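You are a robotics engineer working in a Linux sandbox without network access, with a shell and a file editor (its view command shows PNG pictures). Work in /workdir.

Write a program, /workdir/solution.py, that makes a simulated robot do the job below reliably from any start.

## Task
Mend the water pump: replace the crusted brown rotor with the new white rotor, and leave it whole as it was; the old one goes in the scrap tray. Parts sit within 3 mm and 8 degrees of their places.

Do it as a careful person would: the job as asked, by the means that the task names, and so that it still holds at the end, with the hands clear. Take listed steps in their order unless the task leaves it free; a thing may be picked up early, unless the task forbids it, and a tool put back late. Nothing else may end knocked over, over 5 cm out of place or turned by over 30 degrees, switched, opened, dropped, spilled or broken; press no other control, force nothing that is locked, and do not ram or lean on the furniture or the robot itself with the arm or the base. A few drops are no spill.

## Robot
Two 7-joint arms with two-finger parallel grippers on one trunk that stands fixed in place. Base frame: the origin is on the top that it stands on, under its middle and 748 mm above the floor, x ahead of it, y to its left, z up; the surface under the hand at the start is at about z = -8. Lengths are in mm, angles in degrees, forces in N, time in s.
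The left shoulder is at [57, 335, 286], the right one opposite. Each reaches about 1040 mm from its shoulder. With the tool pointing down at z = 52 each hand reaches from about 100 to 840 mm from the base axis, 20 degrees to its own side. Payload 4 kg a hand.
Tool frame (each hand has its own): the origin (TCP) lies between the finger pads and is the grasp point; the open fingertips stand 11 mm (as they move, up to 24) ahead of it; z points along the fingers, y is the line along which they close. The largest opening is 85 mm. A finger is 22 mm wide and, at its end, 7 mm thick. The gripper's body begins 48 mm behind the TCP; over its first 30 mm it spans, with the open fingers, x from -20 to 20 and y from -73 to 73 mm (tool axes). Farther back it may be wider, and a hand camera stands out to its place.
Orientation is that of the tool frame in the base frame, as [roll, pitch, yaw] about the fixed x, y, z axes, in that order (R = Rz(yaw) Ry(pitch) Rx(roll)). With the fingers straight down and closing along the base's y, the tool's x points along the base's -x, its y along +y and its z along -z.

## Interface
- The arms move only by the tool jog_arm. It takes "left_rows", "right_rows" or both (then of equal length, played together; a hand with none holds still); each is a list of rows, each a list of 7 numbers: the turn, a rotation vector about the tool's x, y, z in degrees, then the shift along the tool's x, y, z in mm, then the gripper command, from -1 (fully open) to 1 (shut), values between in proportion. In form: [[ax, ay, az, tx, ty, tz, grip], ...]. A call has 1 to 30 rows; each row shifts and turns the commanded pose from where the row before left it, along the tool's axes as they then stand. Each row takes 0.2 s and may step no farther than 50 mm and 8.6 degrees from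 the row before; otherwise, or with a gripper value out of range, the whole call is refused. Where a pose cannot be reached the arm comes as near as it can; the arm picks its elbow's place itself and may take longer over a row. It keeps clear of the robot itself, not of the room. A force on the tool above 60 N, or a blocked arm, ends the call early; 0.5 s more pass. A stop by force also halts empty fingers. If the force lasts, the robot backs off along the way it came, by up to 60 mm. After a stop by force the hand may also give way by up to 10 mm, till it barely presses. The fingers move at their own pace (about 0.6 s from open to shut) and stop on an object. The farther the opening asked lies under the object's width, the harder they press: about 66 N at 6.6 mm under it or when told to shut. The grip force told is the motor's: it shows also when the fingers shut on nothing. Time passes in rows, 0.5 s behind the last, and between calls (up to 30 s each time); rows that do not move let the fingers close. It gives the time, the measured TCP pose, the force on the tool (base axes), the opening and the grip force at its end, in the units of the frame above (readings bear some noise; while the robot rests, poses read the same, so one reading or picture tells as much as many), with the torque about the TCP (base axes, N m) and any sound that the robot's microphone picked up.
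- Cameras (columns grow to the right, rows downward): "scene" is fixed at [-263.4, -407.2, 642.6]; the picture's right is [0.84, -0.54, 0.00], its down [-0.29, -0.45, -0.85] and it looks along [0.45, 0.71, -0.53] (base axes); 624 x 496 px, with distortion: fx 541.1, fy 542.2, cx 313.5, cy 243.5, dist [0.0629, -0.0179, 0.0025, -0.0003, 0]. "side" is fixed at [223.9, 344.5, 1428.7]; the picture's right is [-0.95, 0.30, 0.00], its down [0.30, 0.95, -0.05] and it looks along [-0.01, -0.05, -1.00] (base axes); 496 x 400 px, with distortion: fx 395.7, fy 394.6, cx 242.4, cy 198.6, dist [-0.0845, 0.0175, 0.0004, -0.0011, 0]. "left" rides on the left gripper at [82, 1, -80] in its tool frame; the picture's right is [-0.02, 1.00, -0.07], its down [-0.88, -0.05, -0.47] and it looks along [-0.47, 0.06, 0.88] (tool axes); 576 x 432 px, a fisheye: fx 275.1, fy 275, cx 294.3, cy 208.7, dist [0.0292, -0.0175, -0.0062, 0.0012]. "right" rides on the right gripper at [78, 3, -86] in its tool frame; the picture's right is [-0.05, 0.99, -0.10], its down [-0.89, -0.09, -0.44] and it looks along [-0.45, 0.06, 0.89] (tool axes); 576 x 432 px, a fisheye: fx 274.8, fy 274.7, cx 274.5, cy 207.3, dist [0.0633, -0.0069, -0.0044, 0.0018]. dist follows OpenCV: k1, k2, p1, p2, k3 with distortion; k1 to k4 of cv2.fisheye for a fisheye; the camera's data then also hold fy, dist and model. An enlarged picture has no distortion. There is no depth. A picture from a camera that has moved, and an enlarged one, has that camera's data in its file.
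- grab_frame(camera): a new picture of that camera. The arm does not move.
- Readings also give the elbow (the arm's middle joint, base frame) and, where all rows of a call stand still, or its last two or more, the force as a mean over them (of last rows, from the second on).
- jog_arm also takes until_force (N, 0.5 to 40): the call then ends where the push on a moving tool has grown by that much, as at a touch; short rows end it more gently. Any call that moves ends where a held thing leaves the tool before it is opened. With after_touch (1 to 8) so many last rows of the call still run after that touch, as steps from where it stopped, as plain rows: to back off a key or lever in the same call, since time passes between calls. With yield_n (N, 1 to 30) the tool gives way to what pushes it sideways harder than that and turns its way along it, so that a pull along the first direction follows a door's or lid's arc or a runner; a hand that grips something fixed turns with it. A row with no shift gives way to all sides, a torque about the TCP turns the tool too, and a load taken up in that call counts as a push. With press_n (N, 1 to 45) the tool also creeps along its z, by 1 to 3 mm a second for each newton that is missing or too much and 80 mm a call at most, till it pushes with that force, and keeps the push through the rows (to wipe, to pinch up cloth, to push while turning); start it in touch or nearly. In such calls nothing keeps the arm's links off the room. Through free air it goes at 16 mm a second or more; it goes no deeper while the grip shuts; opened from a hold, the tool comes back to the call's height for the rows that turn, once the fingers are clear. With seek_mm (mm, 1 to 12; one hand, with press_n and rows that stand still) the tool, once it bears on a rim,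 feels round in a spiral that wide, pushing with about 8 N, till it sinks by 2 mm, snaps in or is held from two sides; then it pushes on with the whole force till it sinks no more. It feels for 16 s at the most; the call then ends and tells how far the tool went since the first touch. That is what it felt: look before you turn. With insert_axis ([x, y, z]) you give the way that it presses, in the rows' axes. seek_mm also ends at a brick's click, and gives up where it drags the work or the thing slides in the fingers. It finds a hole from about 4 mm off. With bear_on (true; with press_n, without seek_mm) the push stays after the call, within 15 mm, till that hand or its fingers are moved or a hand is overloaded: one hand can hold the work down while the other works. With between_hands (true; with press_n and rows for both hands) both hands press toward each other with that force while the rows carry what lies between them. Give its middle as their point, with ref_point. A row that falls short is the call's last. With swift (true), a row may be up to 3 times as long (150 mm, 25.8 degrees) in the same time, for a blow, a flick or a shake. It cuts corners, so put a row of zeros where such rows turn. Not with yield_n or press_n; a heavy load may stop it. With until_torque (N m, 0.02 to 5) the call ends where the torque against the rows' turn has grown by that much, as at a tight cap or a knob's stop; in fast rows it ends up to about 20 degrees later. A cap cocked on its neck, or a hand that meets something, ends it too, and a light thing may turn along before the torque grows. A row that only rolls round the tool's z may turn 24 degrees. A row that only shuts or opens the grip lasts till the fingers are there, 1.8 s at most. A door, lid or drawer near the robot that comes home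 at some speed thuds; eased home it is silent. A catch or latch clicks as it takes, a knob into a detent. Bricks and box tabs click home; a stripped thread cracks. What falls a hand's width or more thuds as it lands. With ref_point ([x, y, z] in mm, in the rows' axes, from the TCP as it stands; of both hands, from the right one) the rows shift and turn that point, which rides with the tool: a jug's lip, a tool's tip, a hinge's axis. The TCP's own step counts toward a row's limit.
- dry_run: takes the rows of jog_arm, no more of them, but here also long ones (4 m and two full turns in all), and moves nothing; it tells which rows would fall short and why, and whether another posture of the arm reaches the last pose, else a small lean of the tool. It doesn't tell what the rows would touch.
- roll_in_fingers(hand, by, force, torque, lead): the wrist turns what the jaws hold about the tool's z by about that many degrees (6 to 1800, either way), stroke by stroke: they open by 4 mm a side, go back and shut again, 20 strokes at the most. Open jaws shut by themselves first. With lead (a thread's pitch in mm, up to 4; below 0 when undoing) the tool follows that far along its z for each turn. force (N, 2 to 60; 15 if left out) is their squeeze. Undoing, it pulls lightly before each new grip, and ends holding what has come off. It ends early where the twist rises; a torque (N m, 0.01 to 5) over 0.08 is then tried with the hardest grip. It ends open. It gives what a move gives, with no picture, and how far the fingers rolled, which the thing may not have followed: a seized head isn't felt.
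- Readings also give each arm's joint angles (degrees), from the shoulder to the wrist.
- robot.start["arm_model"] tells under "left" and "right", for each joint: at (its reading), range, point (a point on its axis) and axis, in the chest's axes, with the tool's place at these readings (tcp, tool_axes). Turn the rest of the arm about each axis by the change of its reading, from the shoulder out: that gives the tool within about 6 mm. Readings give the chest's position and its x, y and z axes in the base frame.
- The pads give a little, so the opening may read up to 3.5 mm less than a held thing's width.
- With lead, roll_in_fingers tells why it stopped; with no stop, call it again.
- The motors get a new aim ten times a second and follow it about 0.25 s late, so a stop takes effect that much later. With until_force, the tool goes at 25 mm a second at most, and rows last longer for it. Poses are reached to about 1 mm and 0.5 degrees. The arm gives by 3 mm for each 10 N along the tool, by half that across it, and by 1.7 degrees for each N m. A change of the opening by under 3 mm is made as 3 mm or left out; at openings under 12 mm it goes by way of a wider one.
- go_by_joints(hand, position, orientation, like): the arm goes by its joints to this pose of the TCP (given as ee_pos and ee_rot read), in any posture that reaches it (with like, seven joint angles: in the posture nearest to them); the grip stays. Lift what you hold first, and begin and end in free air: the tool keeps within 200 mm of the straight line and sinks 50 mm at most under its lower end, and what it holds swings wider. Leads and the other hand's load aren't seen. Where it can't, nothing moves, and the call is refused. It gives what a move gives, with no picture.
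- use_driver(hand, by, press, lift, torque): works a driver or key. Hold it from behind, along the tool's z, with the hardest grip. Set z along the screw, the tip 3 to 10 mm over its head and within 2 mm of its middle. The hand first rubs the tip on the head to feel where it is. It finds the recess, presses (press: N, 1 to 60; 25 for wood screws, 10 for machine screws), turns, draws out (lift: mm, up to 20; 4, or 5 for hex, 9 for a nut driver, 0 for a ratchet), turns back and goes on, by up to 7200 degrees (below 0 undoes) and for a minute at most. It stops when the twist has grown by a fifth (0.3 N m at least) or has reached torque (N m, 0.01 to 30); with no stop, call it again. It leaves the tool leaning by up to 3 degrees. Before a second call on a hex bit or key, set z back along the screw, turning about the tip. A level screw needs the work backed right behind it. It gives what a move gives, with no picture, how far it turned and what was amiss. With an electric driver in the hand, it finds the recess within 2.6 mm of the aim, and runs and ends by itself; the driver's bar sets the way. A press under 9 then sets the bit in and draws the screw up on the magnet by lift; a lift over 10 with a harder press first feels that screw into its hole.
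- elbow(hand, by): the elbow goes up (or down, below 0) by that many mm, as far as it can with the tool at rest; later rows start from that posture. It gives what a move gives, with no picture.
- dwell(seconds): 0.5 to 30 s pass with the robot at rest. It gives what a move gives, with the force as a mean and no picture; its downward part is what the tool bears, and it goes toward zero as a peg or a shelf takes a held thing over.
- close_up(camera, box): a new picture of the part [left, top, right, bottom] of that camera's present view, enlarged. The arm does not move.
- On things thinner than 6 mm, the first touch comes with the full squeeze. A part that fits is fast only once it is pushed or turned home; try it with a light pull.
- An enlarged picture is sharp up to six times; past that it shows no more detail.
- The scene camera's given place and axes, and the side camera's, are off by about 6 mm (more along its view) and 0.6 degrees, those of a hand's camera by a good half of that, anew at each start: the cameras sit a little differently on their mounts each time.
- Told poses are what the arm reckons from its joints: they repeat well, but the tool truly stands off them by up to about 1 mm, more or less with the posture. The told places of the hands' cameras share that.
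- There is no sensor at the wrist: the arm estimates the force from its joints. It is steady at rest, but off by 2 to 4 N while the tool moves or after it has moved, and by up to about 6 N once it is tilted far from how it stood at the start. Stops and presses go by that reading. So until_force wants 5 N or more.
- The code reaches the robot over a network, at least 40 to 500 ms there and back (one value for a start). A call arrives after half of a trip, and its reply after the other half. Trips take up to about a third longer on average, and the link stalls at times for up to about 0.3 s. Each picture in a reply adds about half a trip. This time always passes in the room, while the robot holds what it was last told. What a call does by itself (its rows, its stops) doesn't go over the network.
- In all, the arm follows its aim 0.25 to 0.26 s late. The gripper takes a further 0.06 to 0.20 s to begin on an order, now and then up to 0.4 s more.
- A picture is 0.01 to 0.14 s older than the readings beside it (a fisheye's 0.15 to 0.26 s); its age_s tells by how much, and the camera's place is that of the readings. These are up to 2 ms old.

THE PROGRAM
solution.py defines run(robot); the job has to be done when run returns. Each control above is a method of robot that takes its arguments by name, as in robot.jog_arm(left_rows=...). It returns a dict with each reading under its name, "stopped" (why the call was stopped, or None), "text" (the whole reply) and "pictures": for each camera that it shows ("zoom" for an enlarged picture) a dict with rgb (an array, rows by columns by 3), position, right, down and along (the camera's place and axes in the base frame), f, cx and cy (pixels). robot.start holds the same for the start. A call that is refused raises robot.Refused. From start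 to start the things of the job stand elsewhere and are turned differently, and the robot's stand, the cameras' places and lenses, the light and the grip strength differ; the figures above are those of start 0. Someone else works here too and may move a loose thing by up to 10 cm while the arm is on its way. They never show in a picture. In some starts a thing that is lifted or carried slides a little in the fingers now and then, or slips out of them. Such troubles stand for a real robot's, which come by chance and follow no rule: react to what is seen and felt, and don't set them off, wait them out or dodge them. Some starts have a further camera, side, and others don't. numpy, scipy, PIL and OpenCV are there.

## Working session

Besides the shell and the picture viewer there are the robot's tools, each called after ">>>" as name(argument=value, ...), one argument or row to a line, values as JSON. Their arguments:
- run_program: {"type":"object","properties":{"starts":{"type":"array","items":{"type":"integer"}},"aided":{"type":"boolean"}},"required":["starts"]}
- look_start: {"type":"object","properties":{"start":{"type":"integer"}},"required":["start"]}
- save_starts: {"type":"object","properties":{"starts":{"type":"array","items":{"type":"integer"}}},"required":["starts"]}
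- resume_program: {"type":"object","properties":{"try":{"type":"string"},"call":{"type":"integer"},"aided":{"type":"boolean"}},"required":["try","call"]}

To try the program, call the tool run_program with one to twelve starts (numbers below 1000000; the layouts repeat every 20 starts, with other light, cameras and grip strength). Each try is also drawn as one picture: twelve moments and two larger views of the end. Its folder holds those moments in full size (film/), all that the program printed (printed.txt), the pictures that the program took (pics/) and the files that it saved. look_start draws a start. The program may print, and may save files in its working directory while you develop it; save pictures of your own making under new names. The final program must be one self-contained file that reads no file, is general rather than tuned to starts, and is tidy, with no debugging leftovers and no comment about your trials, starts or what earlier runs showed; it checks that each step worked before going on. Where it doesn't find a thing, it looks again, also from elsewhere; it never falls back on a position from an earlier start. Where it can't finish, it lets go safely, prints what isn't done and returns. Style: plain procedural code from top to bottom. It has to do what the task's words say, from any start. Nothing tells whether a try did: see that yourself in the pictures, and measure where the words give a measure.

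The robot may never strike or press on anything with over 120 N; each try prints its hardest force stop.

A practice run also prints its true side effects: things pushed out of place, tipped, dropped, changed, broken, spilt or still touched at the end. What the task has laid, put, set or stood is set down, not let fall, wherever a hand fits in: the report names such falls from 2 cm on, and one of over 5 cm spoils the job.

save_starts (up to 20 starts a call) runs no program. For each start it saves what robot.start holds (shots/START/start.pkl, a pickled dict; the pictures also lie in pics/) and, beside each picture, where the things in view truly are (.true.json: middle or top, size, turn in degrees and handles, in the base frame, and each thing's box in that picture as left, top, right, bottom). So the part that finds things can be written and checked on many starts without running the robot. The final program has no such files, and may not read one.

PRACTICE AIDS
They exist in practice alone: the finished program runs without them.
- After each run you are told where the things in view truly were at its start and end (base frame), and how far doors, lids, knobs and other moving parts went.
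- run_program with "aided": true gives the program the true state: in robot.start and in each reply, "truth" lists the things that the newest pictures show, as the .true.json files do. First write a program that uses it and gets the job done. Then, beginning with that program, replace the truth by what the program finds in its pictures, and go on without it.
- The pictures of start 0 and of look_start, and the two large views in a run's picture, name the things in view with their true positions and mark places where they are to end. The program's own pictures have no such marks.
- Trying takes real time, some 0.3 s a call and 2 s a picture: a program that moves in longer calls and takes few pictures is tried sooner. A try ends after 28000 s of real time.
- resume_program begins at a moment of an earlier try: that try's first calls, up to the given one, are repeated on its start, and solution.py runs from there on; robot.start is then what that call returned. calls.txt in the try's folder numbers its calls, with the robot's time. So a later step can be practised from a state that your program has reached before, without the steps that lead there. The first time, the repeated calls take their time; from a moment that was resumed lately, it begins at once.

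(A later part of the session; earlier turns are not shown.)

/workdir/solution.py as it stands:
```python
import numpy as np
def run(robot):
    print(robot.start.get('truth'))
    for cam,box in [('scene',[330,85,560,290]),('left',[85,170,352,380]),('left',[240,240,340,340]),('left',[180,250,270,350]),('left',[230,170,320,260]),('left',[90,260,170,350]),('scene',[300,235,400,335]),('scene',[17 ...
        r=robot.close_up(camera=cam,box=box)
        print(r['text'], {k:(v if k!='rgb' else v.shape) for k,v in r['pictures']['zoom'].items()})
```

>>> run_program(
  starts=[0],
  aided=true,
)

```text
start 0: the program ran to its end; ended at 3 s after 10 calls; force stops 0; side effects: none; picture: runs/002_start0/film.png
truly, at the start (base frame, mm): new white rotor middle [86.0, 566.0, 16.0], turned 37.0 degrees; filter ring middle [244.0, 227.0, 100.0], turned -83.0 degrees; chamber cover middle [244.0, 227.0, 88.0], turned -83.0 degrees; strainer middle [244.0, 227.0, 90.0], turned -83.0 degrees; pump scrap top [319.0, -64.0, -4.0], turned -98.0 degrees; scrap tray middle [319.0, -64.0, 5.0], turned -98.0 degrees; rotor rest middle [243.0, 513.0, 0.0], turned -77.0 degrees; pump leaflet middle [556.0, 346.0, 130.0], turned -78.0 degrees
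truly, at the end (base frame, mm): new white rotor middle [86.0, 566.0, 16.0], turned 37.0 degrees; filter ring middle [244.0, 227.0, 100.0], turned -83.0 degrees; chamber cover middle [244.0, 227.0, 88.0], turned -83.0 degrees; strainer middle [244.0, 227.0, 90.0], turned -83.0 degrees; pump scrap top [319.0, -64.0, -4.0], turned -98.0 degrees; scrap tray middle [319.0, -64.0, 5.0], turned -98.0 degrees; rotor rest middle [243.0, 513.0, 0.0], turned -77.0 degrees; pump leaflet middle [556.0, 346.0, 130.0], turned -78.0 degrees
.4714,  0.056 , -0.8801]), 'f': 415.2, 'cx': 474.7, 'cy': 129.7, 'age_s': 0.188, 'rgb': (576, 576, 3)}
5.15 times; it has an f, cx and cy of its own {'position': array([238.2, 489.7, 471.7]), 'right': array([0.0159, 0.9973, 0.0721]), 'down': array([ 0.8818, -0.0481,  0.4692]), 'along': array([ 0.4713,  0.0561, -0.8801]), 'f': 1416.5, 'cx': 312.6, 'cy': -162.4, 'age_s': 0.179, 'rgb': (576, 576, 3)}
4.70 times; it has an f, cx and cy of its own {'position': array([238.2, 489.7, 471.7]), 'right': array([0.016 , 0.9973, 0.0722]), 'down': array([ 0.8818, -0.0481,  0.4692]), 'along': array([ 0.4714,  0.0561, -0.8801]), 'f': 1292.3, 'cx': 657.4, 'cy': -196.3, 'age_s': 0.181, 'rgb': (576, 576, 3)}
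6.24 times; it has an f, cx and cy of its own {'position': array([238.2, 489.7, 471.7]), 'right': array([0.0159, 0.9973, 0.0722]), 'down': array([ 0.8818, -0.0481,  0.4692]), 'along': array([ 0.4714,  0.0561, -0.8801]), 'f': 1715.5, 'cx': 412.9, 'cy': 246.9, 'age_s': 0.182, 'rgb': (576, 576, 3)}
3.90 times; it has an f, cx and cy of its own {'position': array([238.2, 489.7, 471.7]), 'right': array([0.016 , 0.9973, 0.0722]), 'down': array([ 0.8818, -0.0481,  0.4692]), 'along': array([ 0.4714,  0.0561, -0.8801]), 'f': 1073.5, 'cx': 1100.1, 'cy': -201.1, 'age_s': 0.174, 'rgb': (576, 576, 3)}
4.99 times; it has an f, cx and cy of its own {'position': array([-263.4, -407.2,  642.6]), 'right': array([ 0.8432, -0.5376,  0.    ]), 'down': array([-0.2872, -0.4504, -0.8454]), 'along': array([ 0.4545,  0.7128, -0.5342]), 'f': 2699.4, 'cx': 130.0, 'cy': 42.5, 'age_s': 0.045, 'rgb': (497, 624, 3)}
4.82 times; it has an f, cx and cy of its own {'position': array([-263.4, -407.2,  642.6]), 'right': array([ 0.8432, -0.5376,  0.    ]), 'down': array([-0.2872, -0.4504, -0.8454]), 'along': array([ 0.4545,  0.7128, -0.5342]), 'f': 2610.0, 'cx': 688.8, 'cy': 240.9, 'age_s': 0.079, 'rgb': (497, 624, 3)}
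2.31 times; it has an f, cx and cy of its own {'position': array([238.2, 489.7, 471.7]), 'right': array([0.016 , 0.9973, 0.0722]), 'down': array([ 0.8818, -0.0481,  0.4692]), 'along': array([ 0.4714,  0.0561, -0.8801]), 'f': 634.2, 'cx': 860.2, 'cy': 664.7, 'age_s': 0.168, 'rgb': (576, 576, 3)}
5.00 times; it has an f, cx and cy of its own {'position': array([-263.4, -407.2,  642.6]), 'right': array([ 0.8432, -0.5376,  0.    ]), 'down': array([-0.2872, -0.4504, -0.8454]), 'along': array([ 0.4545,  0.7128, -0.5342]), 'f': 2703.7, 'cx': -562.3, 'cy': 663.1, 'age_s': 0.072, 'rgb': (497, 624, 3)}
```

```bash
cd /workdir && ls runs/002_start0 runs/002_start0/pics; cat runs/002_start0/calls.txt; head -c 2500 runs/002_start0/printed.txt; cat > mont.py <<'EOF'
import sys
from PIL import Image, ImageDraw
import os
def mont(files,out,cols=3,size=(576,576),rot=0):
    rows=(len(files)+cols-1)//cols
    W=Image.new('RGB',(size[0]*cols,size[1]*rows))
    d=ImageDraw.Draw(W)
    for j,f in enumerate(files):
        im=Image.open(f).convert('RGB')
        if rot: im=im.rotate(rot)
        s=min(size[0]/im.width,size[1]/im.height)
        im=im.resize((int(im.width*s),int(im.height*s)),Image.LANCZOS)
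        W.paste(im,((j%cols)*size[0],(j//cols)*size[1]))
        d.text(((j%cols)*size[0]+3,(j//cols)*size[1]+3),'/'.join(f.split('/')[-3:]).replace('/pics',''),fill=(255,255,0))
    W.save(out)
if __name__=='__main__':
    cols=int(sys.argv[1]); w,h=map(int,sys.argv[2].split('x'))
    mont(sys.argv[3:],'/workdir/pics/m.png',cols,(w,h))
EOF
python3 mont.py 3 576x576 $(ls runs/002_start0/pics/*zoom*.png | head -9)
```

```text
runs/002_start0:
calls.txt
film
film.png
pics
printed.txt
solution.py

runs/002_start0/pics:
000_left.json
000_left.png
000_right.json
000_right.png
000_scene.json
000_scene.png
000_side.json
000_side.png
001_zoom.json
001_zoom.png
002_zoom.json
002_zoom.png
003_zoom.json
003_zoom.png
004_zoom.json
004_zoom.png
005_zoom.json
005_zoom.png
006_zoom.json
006_zoom.png
007_zoom.json
007_zoom.png
008_zoom.json
008_zoom.png
009_zoom.json
009_zoom.png
010_zoom.json
010_zoom.png
1 0.1 s close_up
2 0.4 s close_up
3 0.7 s close_up
4 1.0 s close_up
5 1.3 s close_up
6 1.6 s close_up
7 1.9 s close_up
8 2.2 s close_up
9 2.5 s close_up
10 2.8 s close_up
[{'name': 'new white rotor', 'centre': [86.0, 566.0, 16.0], 'size': [28.0, 28.0, 48.0], 'yaw': 37.0, 'tilt': 0, 'foot_top_z': [-8.0, 40.0]}, {'name': 'filter ring', 'centre': [244.0, 227.0, 100.0], 'size': [42.0, 42.0, 18.0], 'yaw': -83.0, 'tilt': 0, 'foot_top_z': [91.0, 109.0]}, {'name': 'chamber cover', 'centre': [244.0, 227.0, 88.0], 'size': [44.0, 44.0, 36.0], 'yaw': -83.0, 'tilt': 0, 'foot_top_z': [70.0, 106.0]}, {'name': 'strainer', 'centre': [244.0, 227.0, 90.0], 'size': [52.0, 52.0, 48.0], 'yaw': -83.0, 'tilt': 0, 'foot_top_z': [66.0, 114.0]}, {'name': 'pump scrap', 'top': [319.0, -64.0, -4.0], 'size': [111.0, 88.0], 'yaw': -98.0}, {'name': 'scrap tray', 'centre': [319.0, -64.0, 5.0], 'size': [117.0, 94.0, 26.0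], 'yaw': -98.0, 'tilt': 0, 'foot_top_z': [-8.0, 19.0]}, {'name': 'rotor rest', 'centre': [243.0, 513.0, 0.0], 'size': [60.0, 60.0, 16.0], 'yaw': -77.0, 'tilt': 0, 'foot_top_z': [-8.0, 8.0]}, {'name': 'pump leaflet', 'centre': [556.0, 346.0, 130.0], 'size': [435.0, 200.0, 275.0], 'yaw': -78.0, 'tilt': 0, 'foot_top_z': [-8.0, 267.0]}]
2.43 times; it has an f, cx and cy of its own {'position': array([-263.4, -407.2,  642.6]), 'right': array([ 0.8432, -0.5376,  0.    ]), 'down': array([-0.2872, -0.4504, -0.8454]), 'along': array([ 0.4545,  0.7128, -0.5342]), 'f': 1317.5, 'cx': -4.7, 'cy': 383.8, 'age_s': 0.056, 'rgb': (497, 624, 3)}
1.51 times; it has an f, cx and cy of its own {'position': array([238.2, 489.7, 471.7]), 'right': array([0.016 , 0.9973, 0.0721]), 'down': array([ 0.8818, -0.048 ,  0.4692]), 'along': array([ 0.4714,  0.056 , -0.8801]), 'f': 415.2, 'cx': 474.7, 'cy': 129.7, 'age_s': 0.188, 'rgb': (576, 576, 3)}
5.15 times; it has an f, cx and cy of its own {'position': array([238.2, 489.7, 471.7]), 'right': array([0.0159, 0.9973, 0.0721]), 'down': array([ 0.8818, -0.0481,  0.4692]), 'along': array([ 0.4713,  0.0561, -0.8801]), 'f': 1416.5, 'cx': 312.6, 'cy': -162.4, 'age_s': 0.179, 'rgb': (576, 576, 3)}
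4.70 times; it has an f, cx and cy of its own {'position': array([238.2, 489.7, 471.7]), 'right': array([0.016 , 0.9973, 0.0722]), 'down': array([ 0.8818, -0.0481,  0.4692]), 'along': array([ 0.4714,  0.0561, -0.8801]), 'f': 1292.3, 'cx': 657.4, 'cy': -196.3, 'age_s': 0.181, 'rgb': (576, 576, 3)}
6.24 times; it has an f, cx and cy of its own {'position': array([238.2, 489.7, 471.7]), 'right': array([0.0159, 0.9973, 0.0722]), 'down': array([ 0.8818, -0.0481,  0.4692]), 'along': array([ 0.4714,  0.0561, -0.8801]), 'f': 1715.5, 'cx': 412
```

View /workdir/pics/m.png

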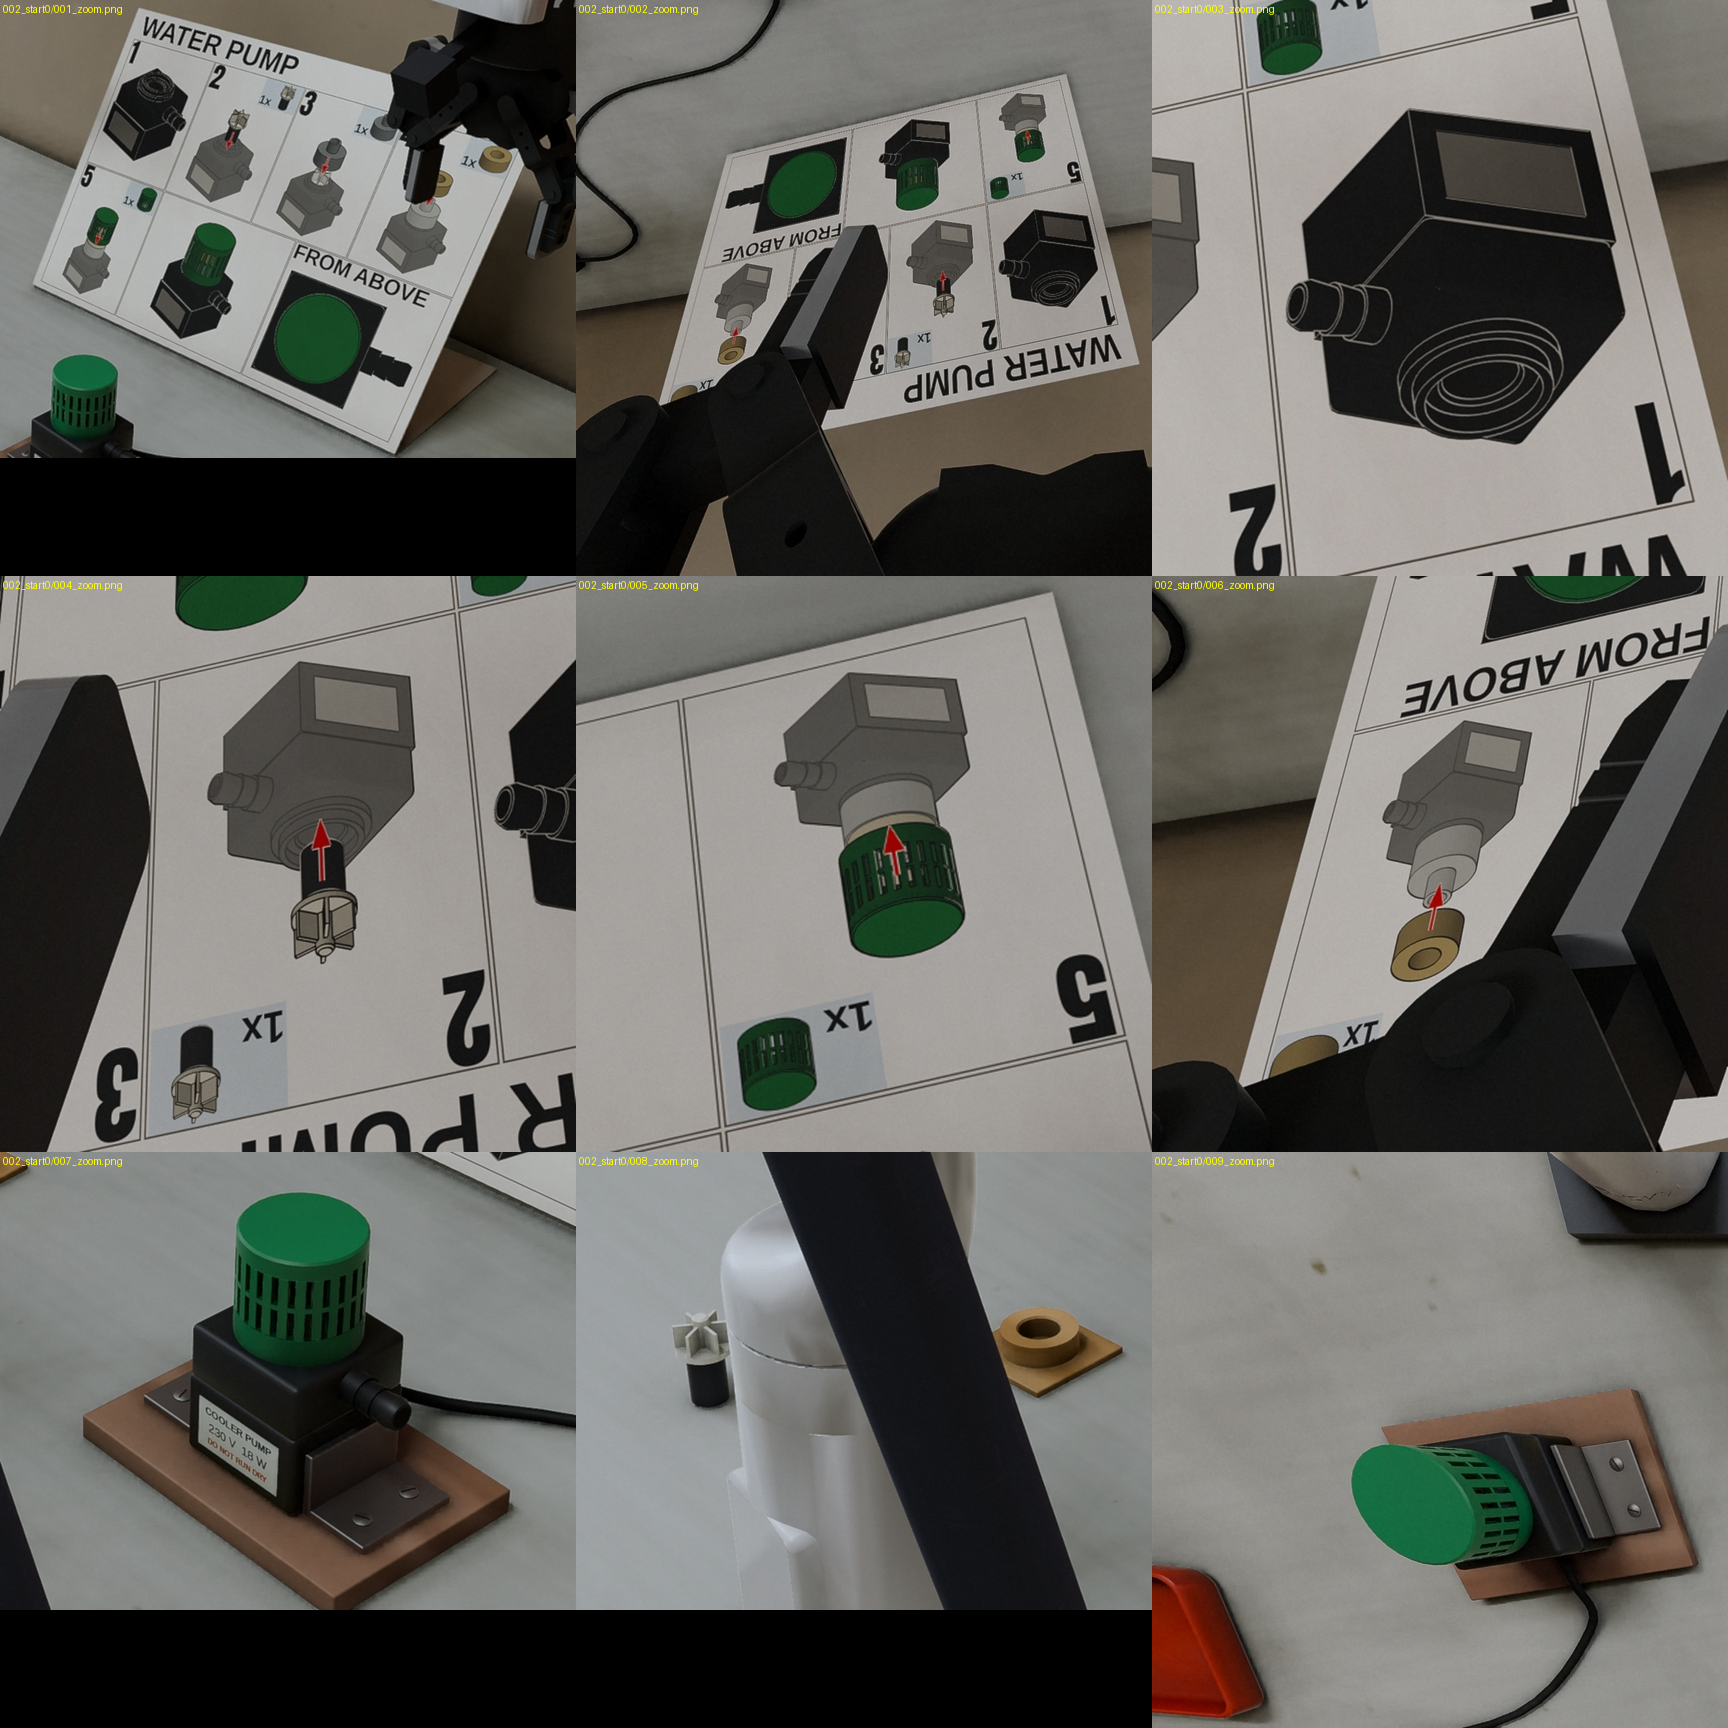

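```bash
cd /workdir && python3 mont.py 4 468x372 $(for i in 6 7 8 9 10 11 12 13 14 15 16 17 18 19; do echo shots/$i/pics/000_scene.png; done)
```

```text
(no output)
```

View /workdir/pics/m.png

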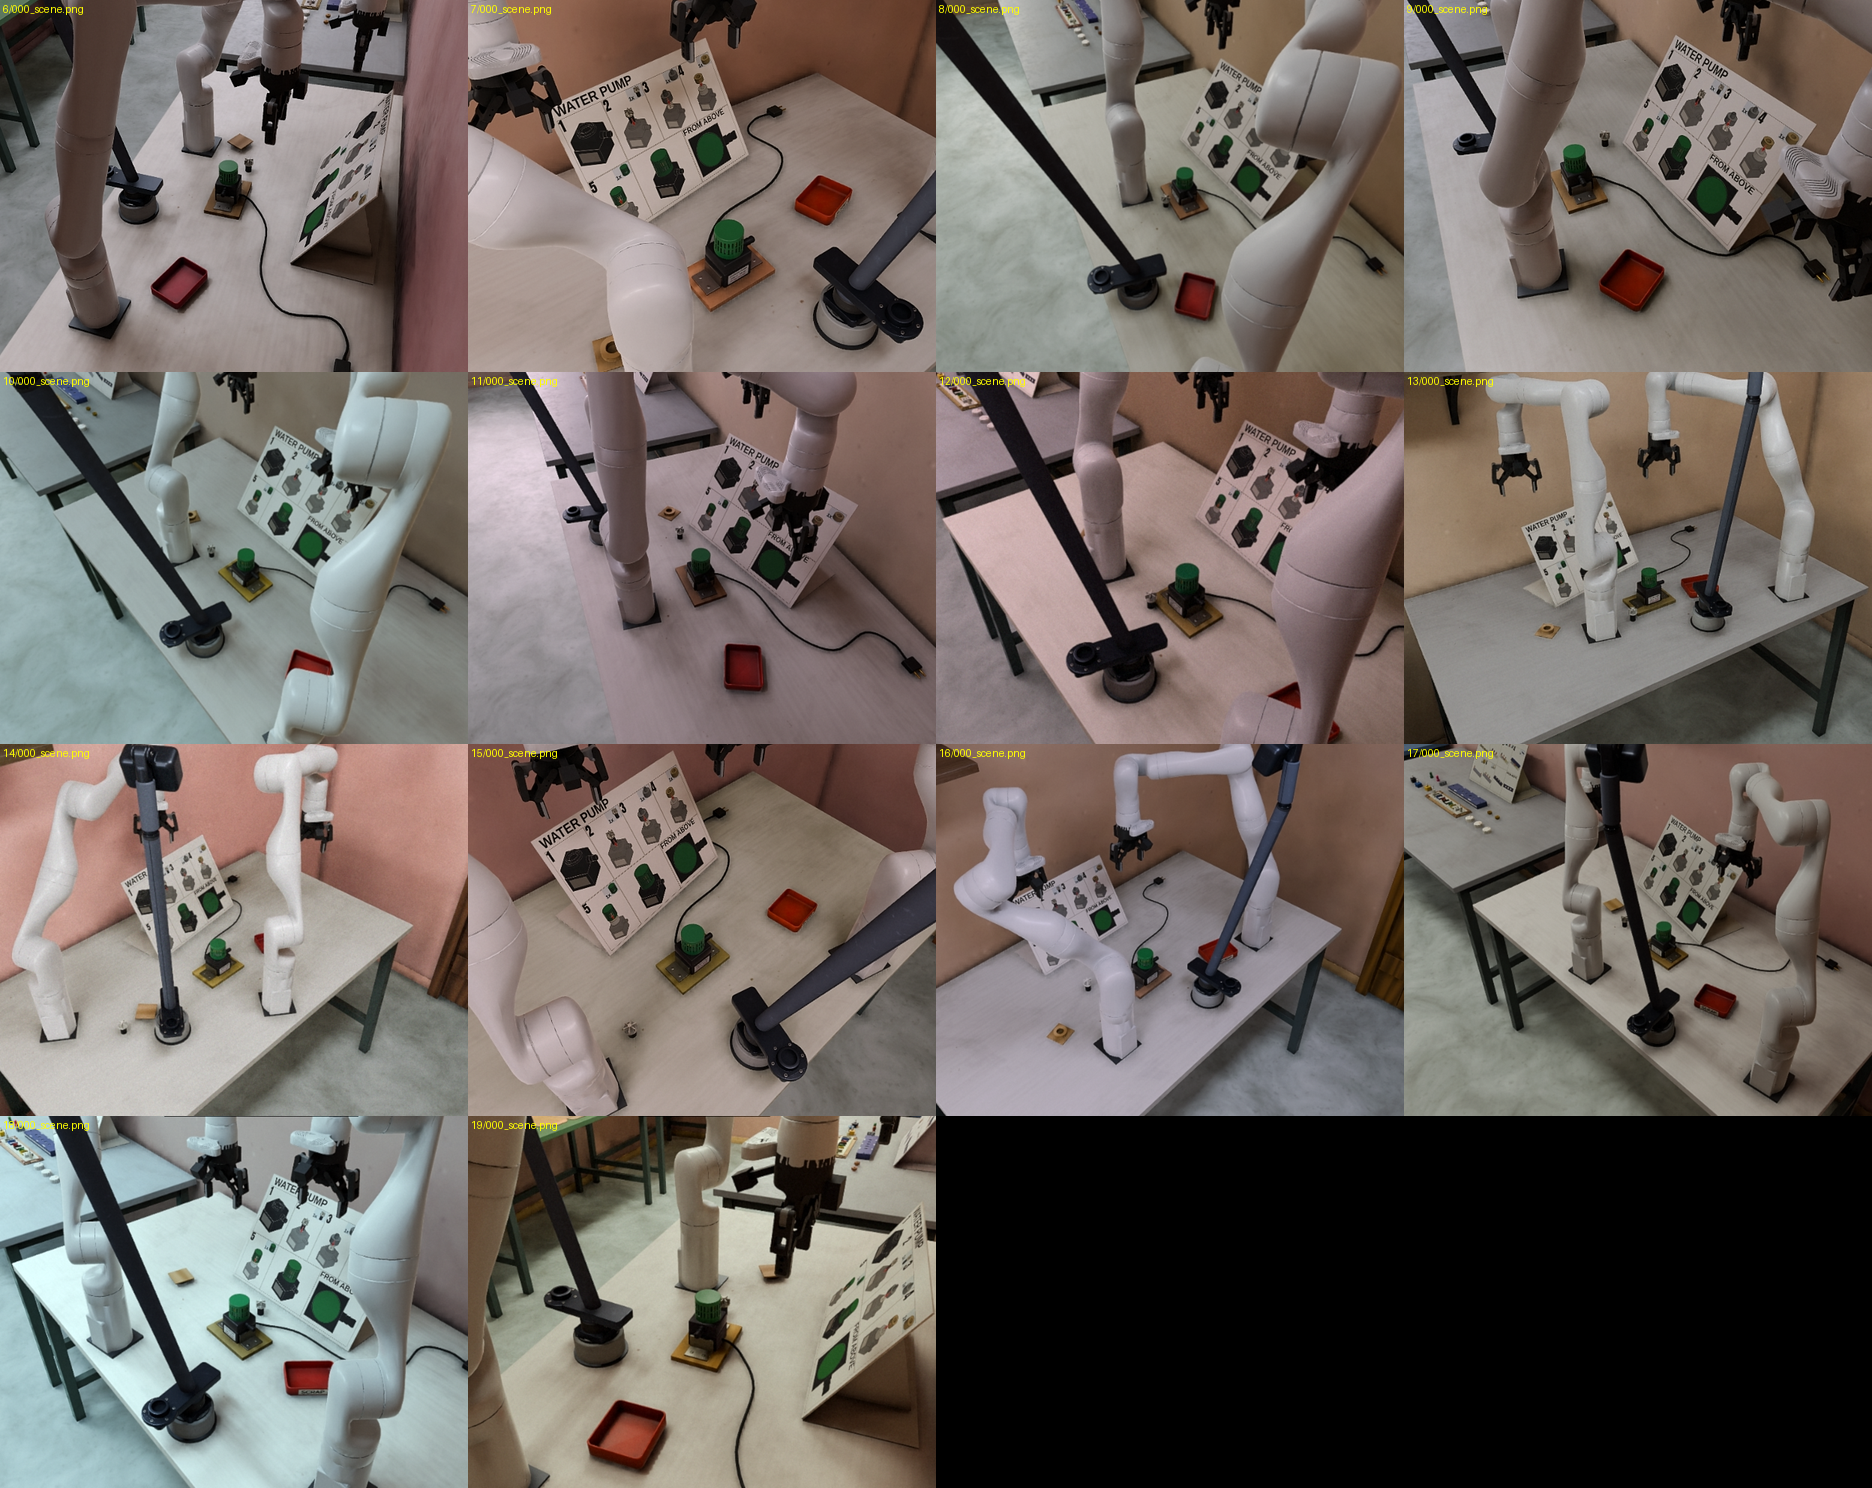

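>>> save_starts(
  starts=[20,21,22,23,24,25,26,27,28,29,30,31,32,33,34,35,36,37,38,39],
)

```text
shots/20: start.pkl, pics/000_scene.true.json, pics/000_right.true.json, pics/000_left.true.json, pics/000_side.true.json
shots/21: start.pkl, pics/000_scene.true.json, pics/000_right.true.json, pics/000_left.true.json, pics/000_side.true.json
shots/22: start.pkl, pics/000_scene.true.json, pics/000_right.true.json, pics/000_left.true.json, pics/000_side.true.json
shots/23: start.pkl, pics/000_scene.true.json, pics/000_right.true.json, pics/000_left.true.json, pics/000_side.true.json
shots/24: start.pkl, pics/000_scene.true.json, pics/000_right.true.json, pics/000_left.true.json, pics/000_side.true.json
shots/25: start.pkl, pics/000_scene.true.json, pics/000_right.true.json, pics/000_left.true.json, pics/000_side.true.json
shots/26: start.pkl, pics/000_scene.true.json, pics/000_right.true.json, pics/000_left.true.json, pics/000_side.true.json
shots/27: start.pkl, pics/000_scene.true.json, pics/000_right.true.json, pics/000_left.true.json, pics/000_side.true.json
shots/28: start.pkl, pics/000_scene.true.json, pics/000_right.true.json, pics/000_left.true.json, pics/000_side.true.json
shots/29: start.pkl, pics/000_scene.true.json, pics/000_right.true.json, pics/000_left.true.json, pics/000_side.true.json
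shots/30: start.pkl, pics/000_scene.true.json, pics/000_right.true.json, pics/000_left.true.json, pics/000_side.true.json
shots/31: start.pkl, pics/000_scene.true.json, pics/000_right.true.json, pics/000_left.true.json, pics/000_side.true.json
shots/32: start.pkl, pics/000_scene.true.json, pics/000_right.true.json, pics/000_left.true.json, pics/000_side.true.json
shots/33: start.pkl, pics/000_scene.true.json, pics/000_right.true.json, pics/000_left.true.json, pics/000_side.true.json
shots/34: start.pkl, pics/000_scene.true.json, pics/000_right.true.json, pics/000_left.true.json, pics/000_side.true.json
shots/35: start.pkl, pics/000_scene.true.json, pics/000_right.true.json, pics/000_left.true.json, pics/000_side.true.json
shots/36: start.pkl, pics/000_scene.true.json, pics/000_right.true.json, pics/000_left.true.json, pics/000_side.true.json
shots/37: start.pkl, 
shots/38: start.pkl, 
shots/39: start.pkl, 
```

```bash
cd /workdir && python3 -c "
import pickle,json,glob
import numpy as np
for k in range(20):
  for i in (k,k+20):
    s=pickle.load(open(f'shots/{i}/start.pkl','rb'))
    T={}
    for f in glob.glob(f'shots/{i}/pics/*.true.json'):
        for t in json.load(open(f))['things']: T[t['name']]=t
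    g=lambda n:(T[n].get('centre',T[n].get('top')),T[n]['yaw'],T[n].get('tilt')) if n in T else None
    print(i,len(s['pictures']),s['pictures']['left']['rgb'].shape,s['pictures']['left']['f'],'rot',g('new white rotor'),'str',g('strainer'),'rest',g('rotor rest'))
"; python3 mont.py 4 468x351 $(for i in 6 17 18 19; do echo shots/$i/pics/000_left.png shots/$i/pics/000_right.png shots/$i/pics/000_side.png shots/$((i+20))/pics/000_scene.png; done)
```

```text
0 4 (432, 576, 3) 275.1 rot ([86.0, 566.0, 16.0], 37.0, 0) str ([244.0, 227.0, 90.0], -83.0, 0) rest ([243.0, 513.0, 0.0], -77.0, 0)
20 4 (432, 576, 3) 272.4 rot ([86.0, 566.0, 16.0], 37.0, 0) str ([244.0, 227.0, 90.0], -83.0, 0) rest ([243.0, 513.0, 0.0], -77.0, 0)
1 4 (432, 576, 3) 255.9 rot ([165.0, 297.0, 21.0], -136.0, 0) str ([274.0, 106.0, 95.0], -101.0, 0) rest ([347.0, 389.0, 5.0], -103.0, 0)
21 4 (432, 576, 3) 273.2 rot ([165.0, 297.0, 21.0], -136.0, 0) str ([274.0, 106.0, 95.0], -101.0, 0) rest ([347.0, 389.0, 5.0], -103.0, 0)
2 4 (432, 576, 3) 288.7 rot ([188.0, 296.0, 22.0], 156.0, 0) str ([209.0, 118.0, 96.0], -89.0, 0) rest ([224.0, 459.0, 6.0], -89.0, 0)
22 4 (432, 576, 3) 281.7 rot ([188.0, 296.0, 22.0], 156.0, 0) str ([209.0, 118.0, 96.0], -89.0, 0) rest ([224.0, 459.0, 6.0], -89.0, 0)
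3 4 (432, 576, 3) 286.5 rot ([247.0, 204.0, 17.0], 140.0, 0) str ([211.0, 98.0, 91.0], -97.0, 0) rest ([197.0, 427.0, 1.0], -126.0, 0)
23 4 (432, 576, 3) 252.5 rot ([247.0, 204.0, 17.0], 140.0, 0) str ([211.0, 98.0, 91.0], -97.0, 0) rest None
4 4 (432, 576, 3) 262.7 rot ([260.0, 73.0, 15.0], -145.0, 0) str ([254.0, -65.0, 89.0], -75.0, 0) rest None
24 4 (432, 576, 3) 298.9 rot ([260.0, 73.0, 15.0], -145.0, 0) str ([254.0, -65.0, 89.0], -75.0, 0) rest None
5 4 (432, 576, 3) 289.5 rot ([153.0, 148.0, 21.0], -27.0, 0) str ([220.0, 191.0, 95.0], -79.0, 0) rest None
25 4 (432, 576, 3) 266.5 rot ([153.0, 148.0, 21.0], -27.0, 0) str ([220.0, 191.0, 95.0], -79.0, 0) rest None
6 4 (432, 576, 3) 265.4 rot None str None rest None
26 4 (432, 576, 3) 255.0 rot ([242.0, 257.0, 16.0], -143.0, 0) str ([223.0, 120.0, 90.0], -88.0, 0) rest None
7 4 (432, 576, 3) 284.1 rot ([190.0, 245.0, 19.0], -93.0, 0) str ([199.0, 104.0, 93.0], -90.0, 0) rest ([180.0, 352.0, 3.0], -105.0, 0)
27 4 (432, 576, 3) 286.6 rot ([190.0, 245.0, 19.0], -93.0, 0) str ([199.0, 104.0, 93.0], -90.0, 0) rest ([180.0, 352.0, 3.0], -105.0, 0)
8 4 (432, 576, 3) 270.3 rot ([148.0, 251.0, 22.0], 31.0, 0) str ([212.0, 263.0, 96.0], -82.0, 0) rest None
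28 4 (432, 576, 3) 290.4 rot ([148.0, 251.0, 22.0], 31.0, 0) str ([212.0, 263.0, 96.0], -82.0, 0) rest None
9 4 (432, 576, 3) 290.3 rot ([261.0, 63.0, 16.0], 61.0, 0) str ([167.0, -94.0, 91.0], -77.0, 0) rest None
29 4 (432, 576, 3) 291.1 rot ([261.0, 63.0, 16.0], 61.0, 0) str ([167.0, -94.0, 91.0], -77.0, 0) rest None
10 4 (432, 576, 3) 293.9 rot ([150.0, 269.0, 20.0], 102.0, 0) str ([201.0, 130.0, 95.0], -78.0, 0) rest ([164.0, 473.0, 4.0], -98.0, 0)
30 4 (432, 576, 3) 273.4 rot ([150.0, 269.0, 20.0], 102.0, 0) str ([201.0, 130.0, 95.0], -78.0, 0) rest None
11 4 (432, 576, 3) 285.3 rot ([235.0, -76.0, 22.0], 156.0, 0) str ([250.0, -278.0, 96.0], -81.0, 0) rest None
31 4 (432, 576, 3) 290.4 rot ([235.0, -76.0, 22.0], 156.0, 0) str ([250.0, -278.0, 96.0], -81.0, 0) rest None
12 4 (432, 576, 3) 284.6 rot ([113.0, 168.0, 16.0], 178.0, 0) str ([185.0, 130.0, 90.0], -76.0, 0) rest None
32 4 (432, 576, 3) 271.3 rot ([113.0, 168.0, 16.0], 178.0, 0) str ([185.0, 130.0, 90.0], -76.0, 0) rest None
13 4 (432, 576, 3) 285.6 rot ([85.0, 223.0, 21.0], 78.0, 0) str ([165.0, 140.0, 96.0], -76.0, 0) rest ([114.0, 490.0, 5.0], -127.0, 0)
33 4 (432, 576, 3) 295.1 rot ([85.0, 223.0, 21.0], 78.0, 0) str ([165.0, 140.0, 96.0], -76.0, 0) rest None
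14 4 (432, 576, 3) 268.2 rot ([16.0, 144.0, 18.0], 104.0, 0) str ([241.0, -169.0, 92.0], -54.0, 0) rest None
34 4 (432, 576, 3) 279.0 rot ([16.0, 144.0, 18.0], 104.0, 0) str ([241.0, -169.0, 92.0], -54.0, 0) rest None
15 4 (432, 576, 3) 272.3 rot ([140.0, 222.0, 19.0], 31.0, 0) str ([239.0, 26.0, 93.0], -76.0, 0) rest None
35 4 (432, 576, 3) 281.0 rot ([140.0, 222.0, 19.0], 31.0, 0) str ([239.0, 26.0, 93.0], -76.0, 0) rest None
16 4 (432, 576, 3) 267.7 rot ([296.0, 255.0, 21.0], -148.0, 0) str ([194.0, 90.0, 95.0], -89.0, 0) rest ([212.0, 428.0, 5.0], -74.0, 0)
36 4 (432, 576, 3) 284.7 rot ([296.0, 255.0, 21.0], -148.0, 0) str ([194.0, 90.0, 95.0], -89.0, 0) rest ([212.0, 428.0, 5.0], -74.0, 0)
17 4 (432, 576, 3) 272.5 rot None str None rest None
37 4 (432, 576, 3) 280.8 rot None str None rest None
18 4 (432, 576, 3) 268.7 rot None str None rest None
38 4 (432, 576, 3) 251.3 rot None str None rest None
19 4 (432, 576, 3) 291.9 rot None str None rest None
39 4 (432, 576, 3) 268.3 rot None str None rest None
```

View /workdir/pics/m.png

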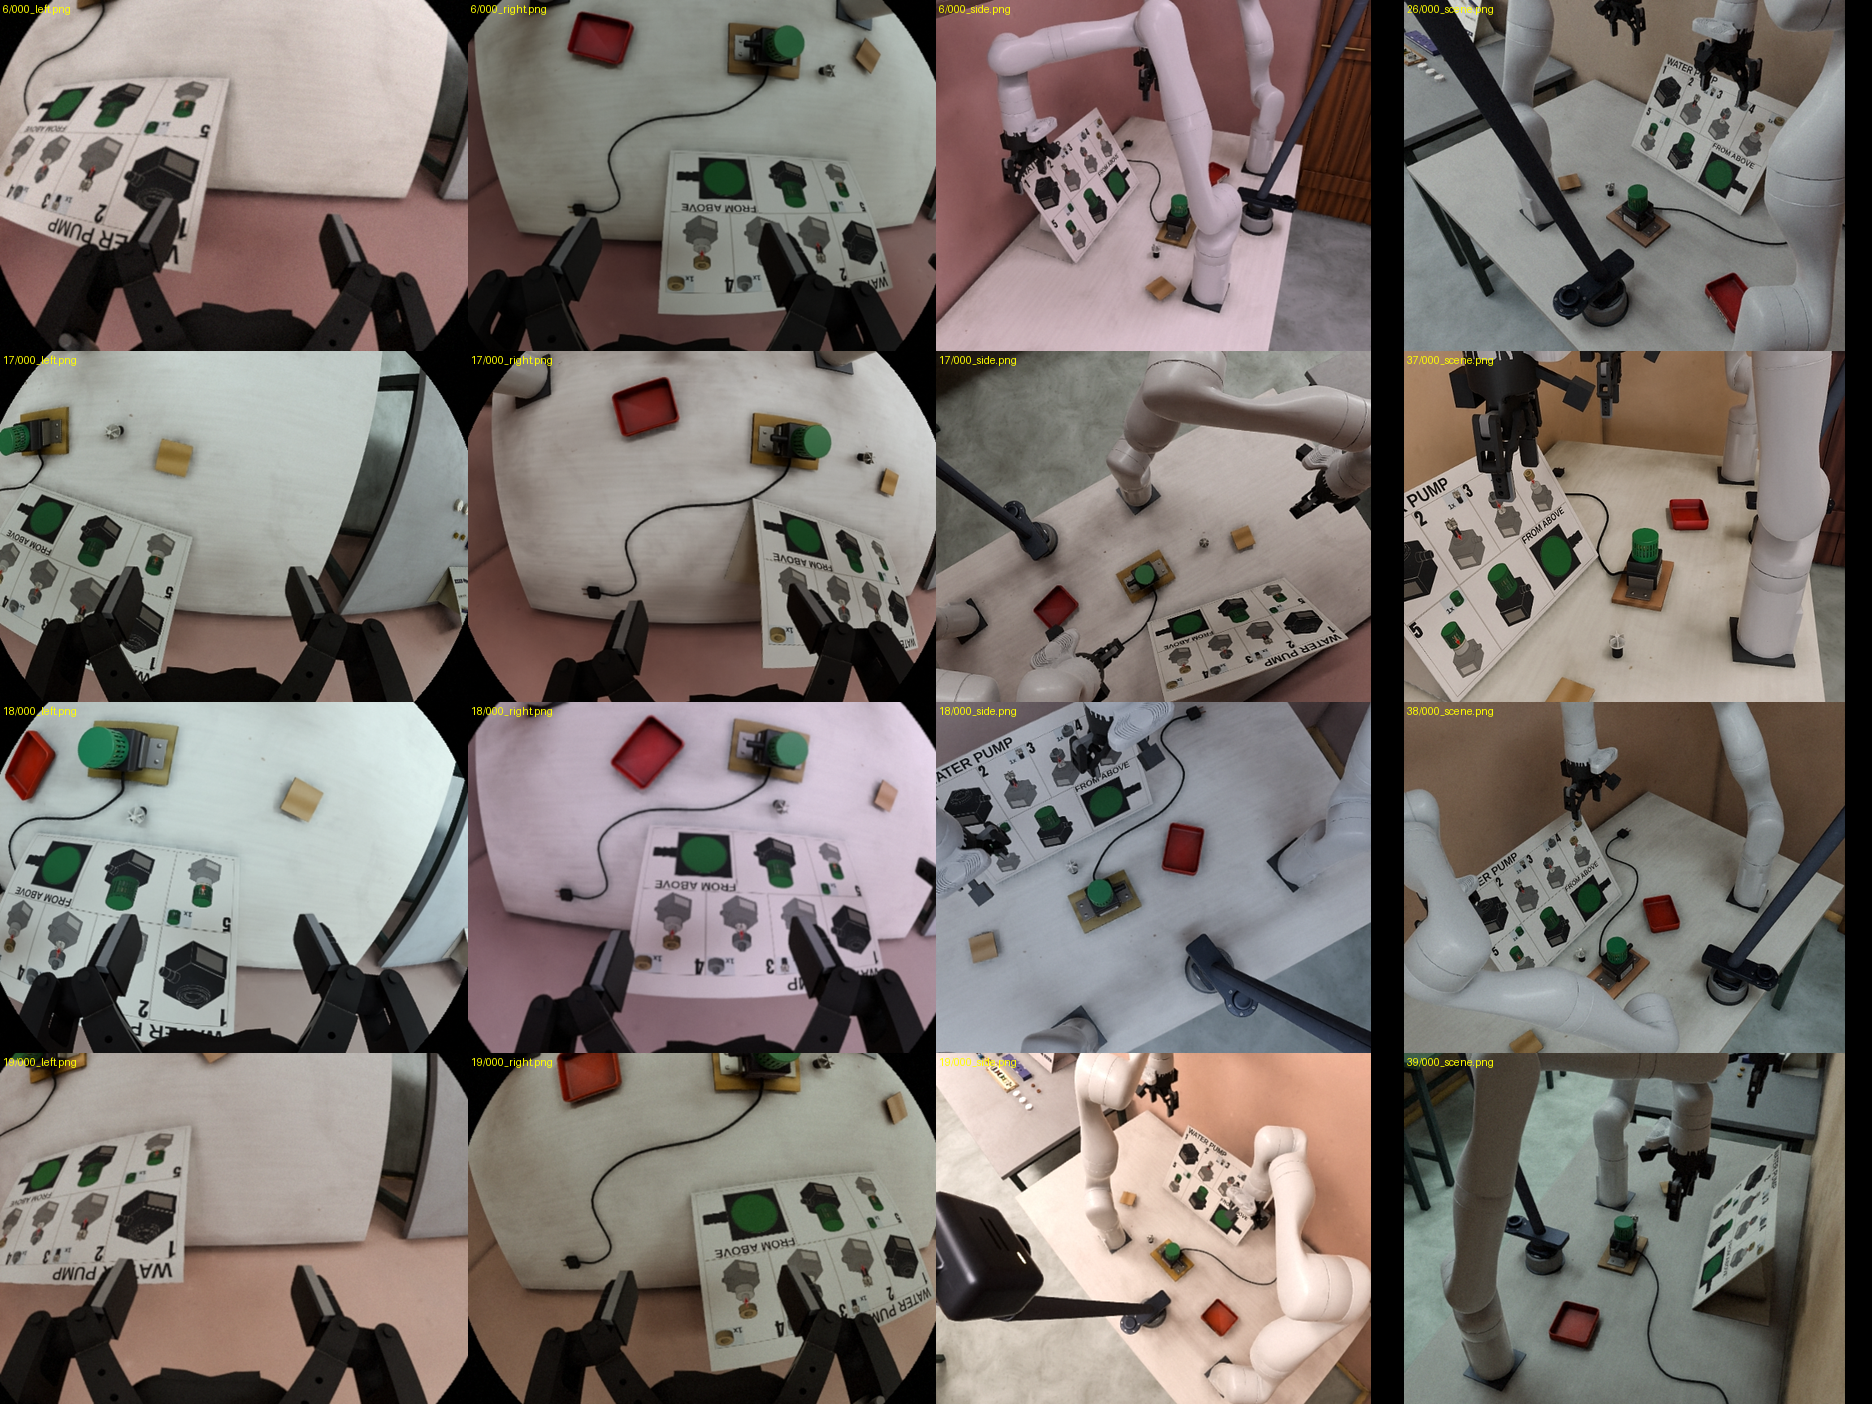

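```bash
mkdir -p /workdir/dev && cd /workdir && cat > dev/base.py <<'EOF'
import numpy as np, cv2
from scipy.spatial.transform import Rotation as Rot
S={}
def note(r,tag=''):
    S.update({k:v for k,v in r.items() if k!='pictures'})
    h=S['h']
    extra=[l for l in r['text'].split('\n') if not l.startswith(('left_','right_','chest','time'))]
    print(tag,S['time'],S[h+'_ee_pos'],S[h+'_ee_rot'],'F',S[h+'_ft_force'],'T',S[h+'_torque'],'gap',S[h+'_finger_gap'],S[h+'_finger_force'],r.get('stopped'),extra,list(r.get('pictures',{})))
    return r
def pose(h):
    return np.array(S[h+'_ee_pos'],float),Rot.from_euler('xyz',S[h+'_ee_rot'],degrees=True).as_matrix()
def down(yaw):
    return Rot.from_euler('xyz',[180,0,yaw],degrees=True).as_matrix()
def rows_to(p0,R0,p1,R1,w,step=40,turn=8):
    rv=Rot.from_matrix(R0.T@R1).as_rotvec(degrees=True)
    n=max(1,int(np.ceil(np.linalg.norm(p1-p0)/step)),int(np.ceil(np.linalg.norm(rv)/turn)))
    rows=[];R=R0
    for i in range(n):
        rows.append([*map(float,rv/n),*map(float,R.T@(p1-p0)/n),float(np.clip(1-2*w/85,-1,1))])
        R=R@Rot.from_rotvec(rv/n,degrees=True).as_matrix()
    return rows
def go(robot,p,R,w,step=40,tag='go',**kw):
    h=S['h'];p0,R0=pose(h)
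    rows=rows_to(p0,R0,np.array(p,float),R,w,step)
    for i in range(0,len(rows),30):
        r=note(robot.jog_arm(**{h+'_rows':rows[i:i+30]},**kw),tag+str(np.round(p,1)))
        if r['stopped']: break
    return r
def grip(robot,w,n=1,**kw):
    return note(robot.jog_arm(**{S['h']+'_rows':[[0,0,0,0,0,0,float(np.clip(1-2*w/85,-1,1))]]*n},**kw),'grip%g'%w)
def project(c,P):
    q=(np.atleast_2d(P)-c['position'])@np.array([c['right'],c['down'],c['along']]).T
    if c.get('model')=='fisheye':
        r=np.hypot(q[:,0],q[:,1])+1e-9;t=np.arctan2(r,q[:,2]);k=c['dist']
        s=t*(1+k[0]*t**2+k[1]*t**4+k[2]*t**6+k[3]*t**8)/r
        x,y=q[:,0]*s,q[:,1]*s
    else:
        x,y=q[:,0]/q[:,2],q[:,1]/q[:,2]
        if 'dist' in c:
            k=c['dist'];r2=x*x+y*y;s=1+k[0]*r2+k[1]*r2**2+k[4]*r2**3
            x,y=x*s+2*k[2]*x*y+k[3]*(r2+2*x*x),y*s+k[2]*(r2+2*y*y)+2*k[3]*x*y
    return np.stack([c['cx']+c['f']*x,c['cy']+c.get('fy',c['f'])*y],1)
def zoom(robot,cam,P,rad):
    c=robot.grab_frame(camera=cam)['pictures'][cam]
    u=project(c,np.array(P,float))[0];s=rad*c['f']/np.linalg.norm(np.array(P)-c['position'])
    try:
        r=robot.close_up(camera=cam,box=[int(u[0]-s),int(u[1]-s),int(u[0]+s),int(u[1]+s)])
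        print('zoom',r['text'],[(t['name'],t.get('centre'),t.get('yaw'),t.get('tilt')) for t in r.get('truth',[]) if t['name'] not in('pump leaflet','pump scrap','scrap tray','rotor rest')])
    except robot.Refused as e: print('refused',e)
def truth(name):
    for t in S.get('truth',[]):
        if t['name']==name: return t
EOF
cat dev/base.py > solution.py; cat >> solution.py <<'EOF'
def run(robot):
    S['h']='right'; note(robot.start)
    c=np.array(truth('strainer')['centre']); T=c[2]-98
    P=lambda z,xy=c:[xy[0],xy[1],T+z]
    R=down(180)
    zoom(robot,'scene',np.array(S['right_ee_pos'])+[0,0,100],160)
    p0,R0=pose('right')
    print(robot.dry_run(right_rows=rows_to(p0,R0,np.array([60,100,100]),R,85,1000,360)))
    print(robot.dry_run(right_rows=rows_to(p0,R0,np.array([86,566,100]),R,85,200,360)))
    print(robot.dry_run(right_rows=rows_to(p0,R0,np.array([200,0,100]),R,85,200,360)))
    go(robot,P(200),R,85)
    go(robot,P(200),R,85)
    zoom(robot,'right',P(110),50)
    go(robot,P(112),R,70,20)
    grip(robot,40,2)
    zoom(robot,'right',P(110),50)
    for z in (114,116,118,120,123,126,130): 
        note(robot.jog_arm(right_rows=[[0,0,0,0,0,-2,0.06]]+[[0,0,0,0,0,0,0.06]]*2),'pull')
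    go(robot,P(180),R,40,10)
    zoom(robot,'scene',P(110),60)
    zoom(robot,'right',P(110),50)
    a=[280,-40]
    go(robot,P(180,a),R,40)
    go(robot,P(48,a),R,40)
    go(robot,P(30,a),R,40,2,until_force=6)
    grip(robot,70)
    go(robot,P(200,a),R,70)
    go(robot,P(180),R,70)
    zoom(robot,'right',P(100),50)
    go(robot,P(124),R,60,20)
    for w in (44,41,38): grip(robot,w,2)
    for z in range(4): 
        note(robot.jog_arm(right_rows=[[0,0,0,0,0,-2,1-76/85]]+[[0,0,0,0,0,0,1-76/85]]*2),'pull')
    go(robot,P(180),R,38,10)
    zoom(robot,'scene',P(110),60)
    zoom(robot,'right',P(110),50)
    b=[200,-20]
    go(robot,P(180,b),R,38)
    go(robot,P(35,b),R,38)
    go(robot,P(20,b),R,38,2,until_force=6)
    grip(robot,60)
    go(robot,P(200,b),R,60)
    go(robot,P(180),R,70)
    zoom(robot,'right',P(100),50)
    go(robot,P(104),R,60,20)
    grip(robot,30,2)
    for z in range(8): 
        note(robot.jog_arm(right_rows=[[0,0,0,0,0,-2,1-60/85]]+[[0,0,0,0,0,0,1-60/85]]*2),'pull')
    go(robot,P(180),R,30,10)
    zoom(robot,'scene',P(110),60)
    zoom(robot,'right',P(90),50)
EOF
```

```text
(no output)
```

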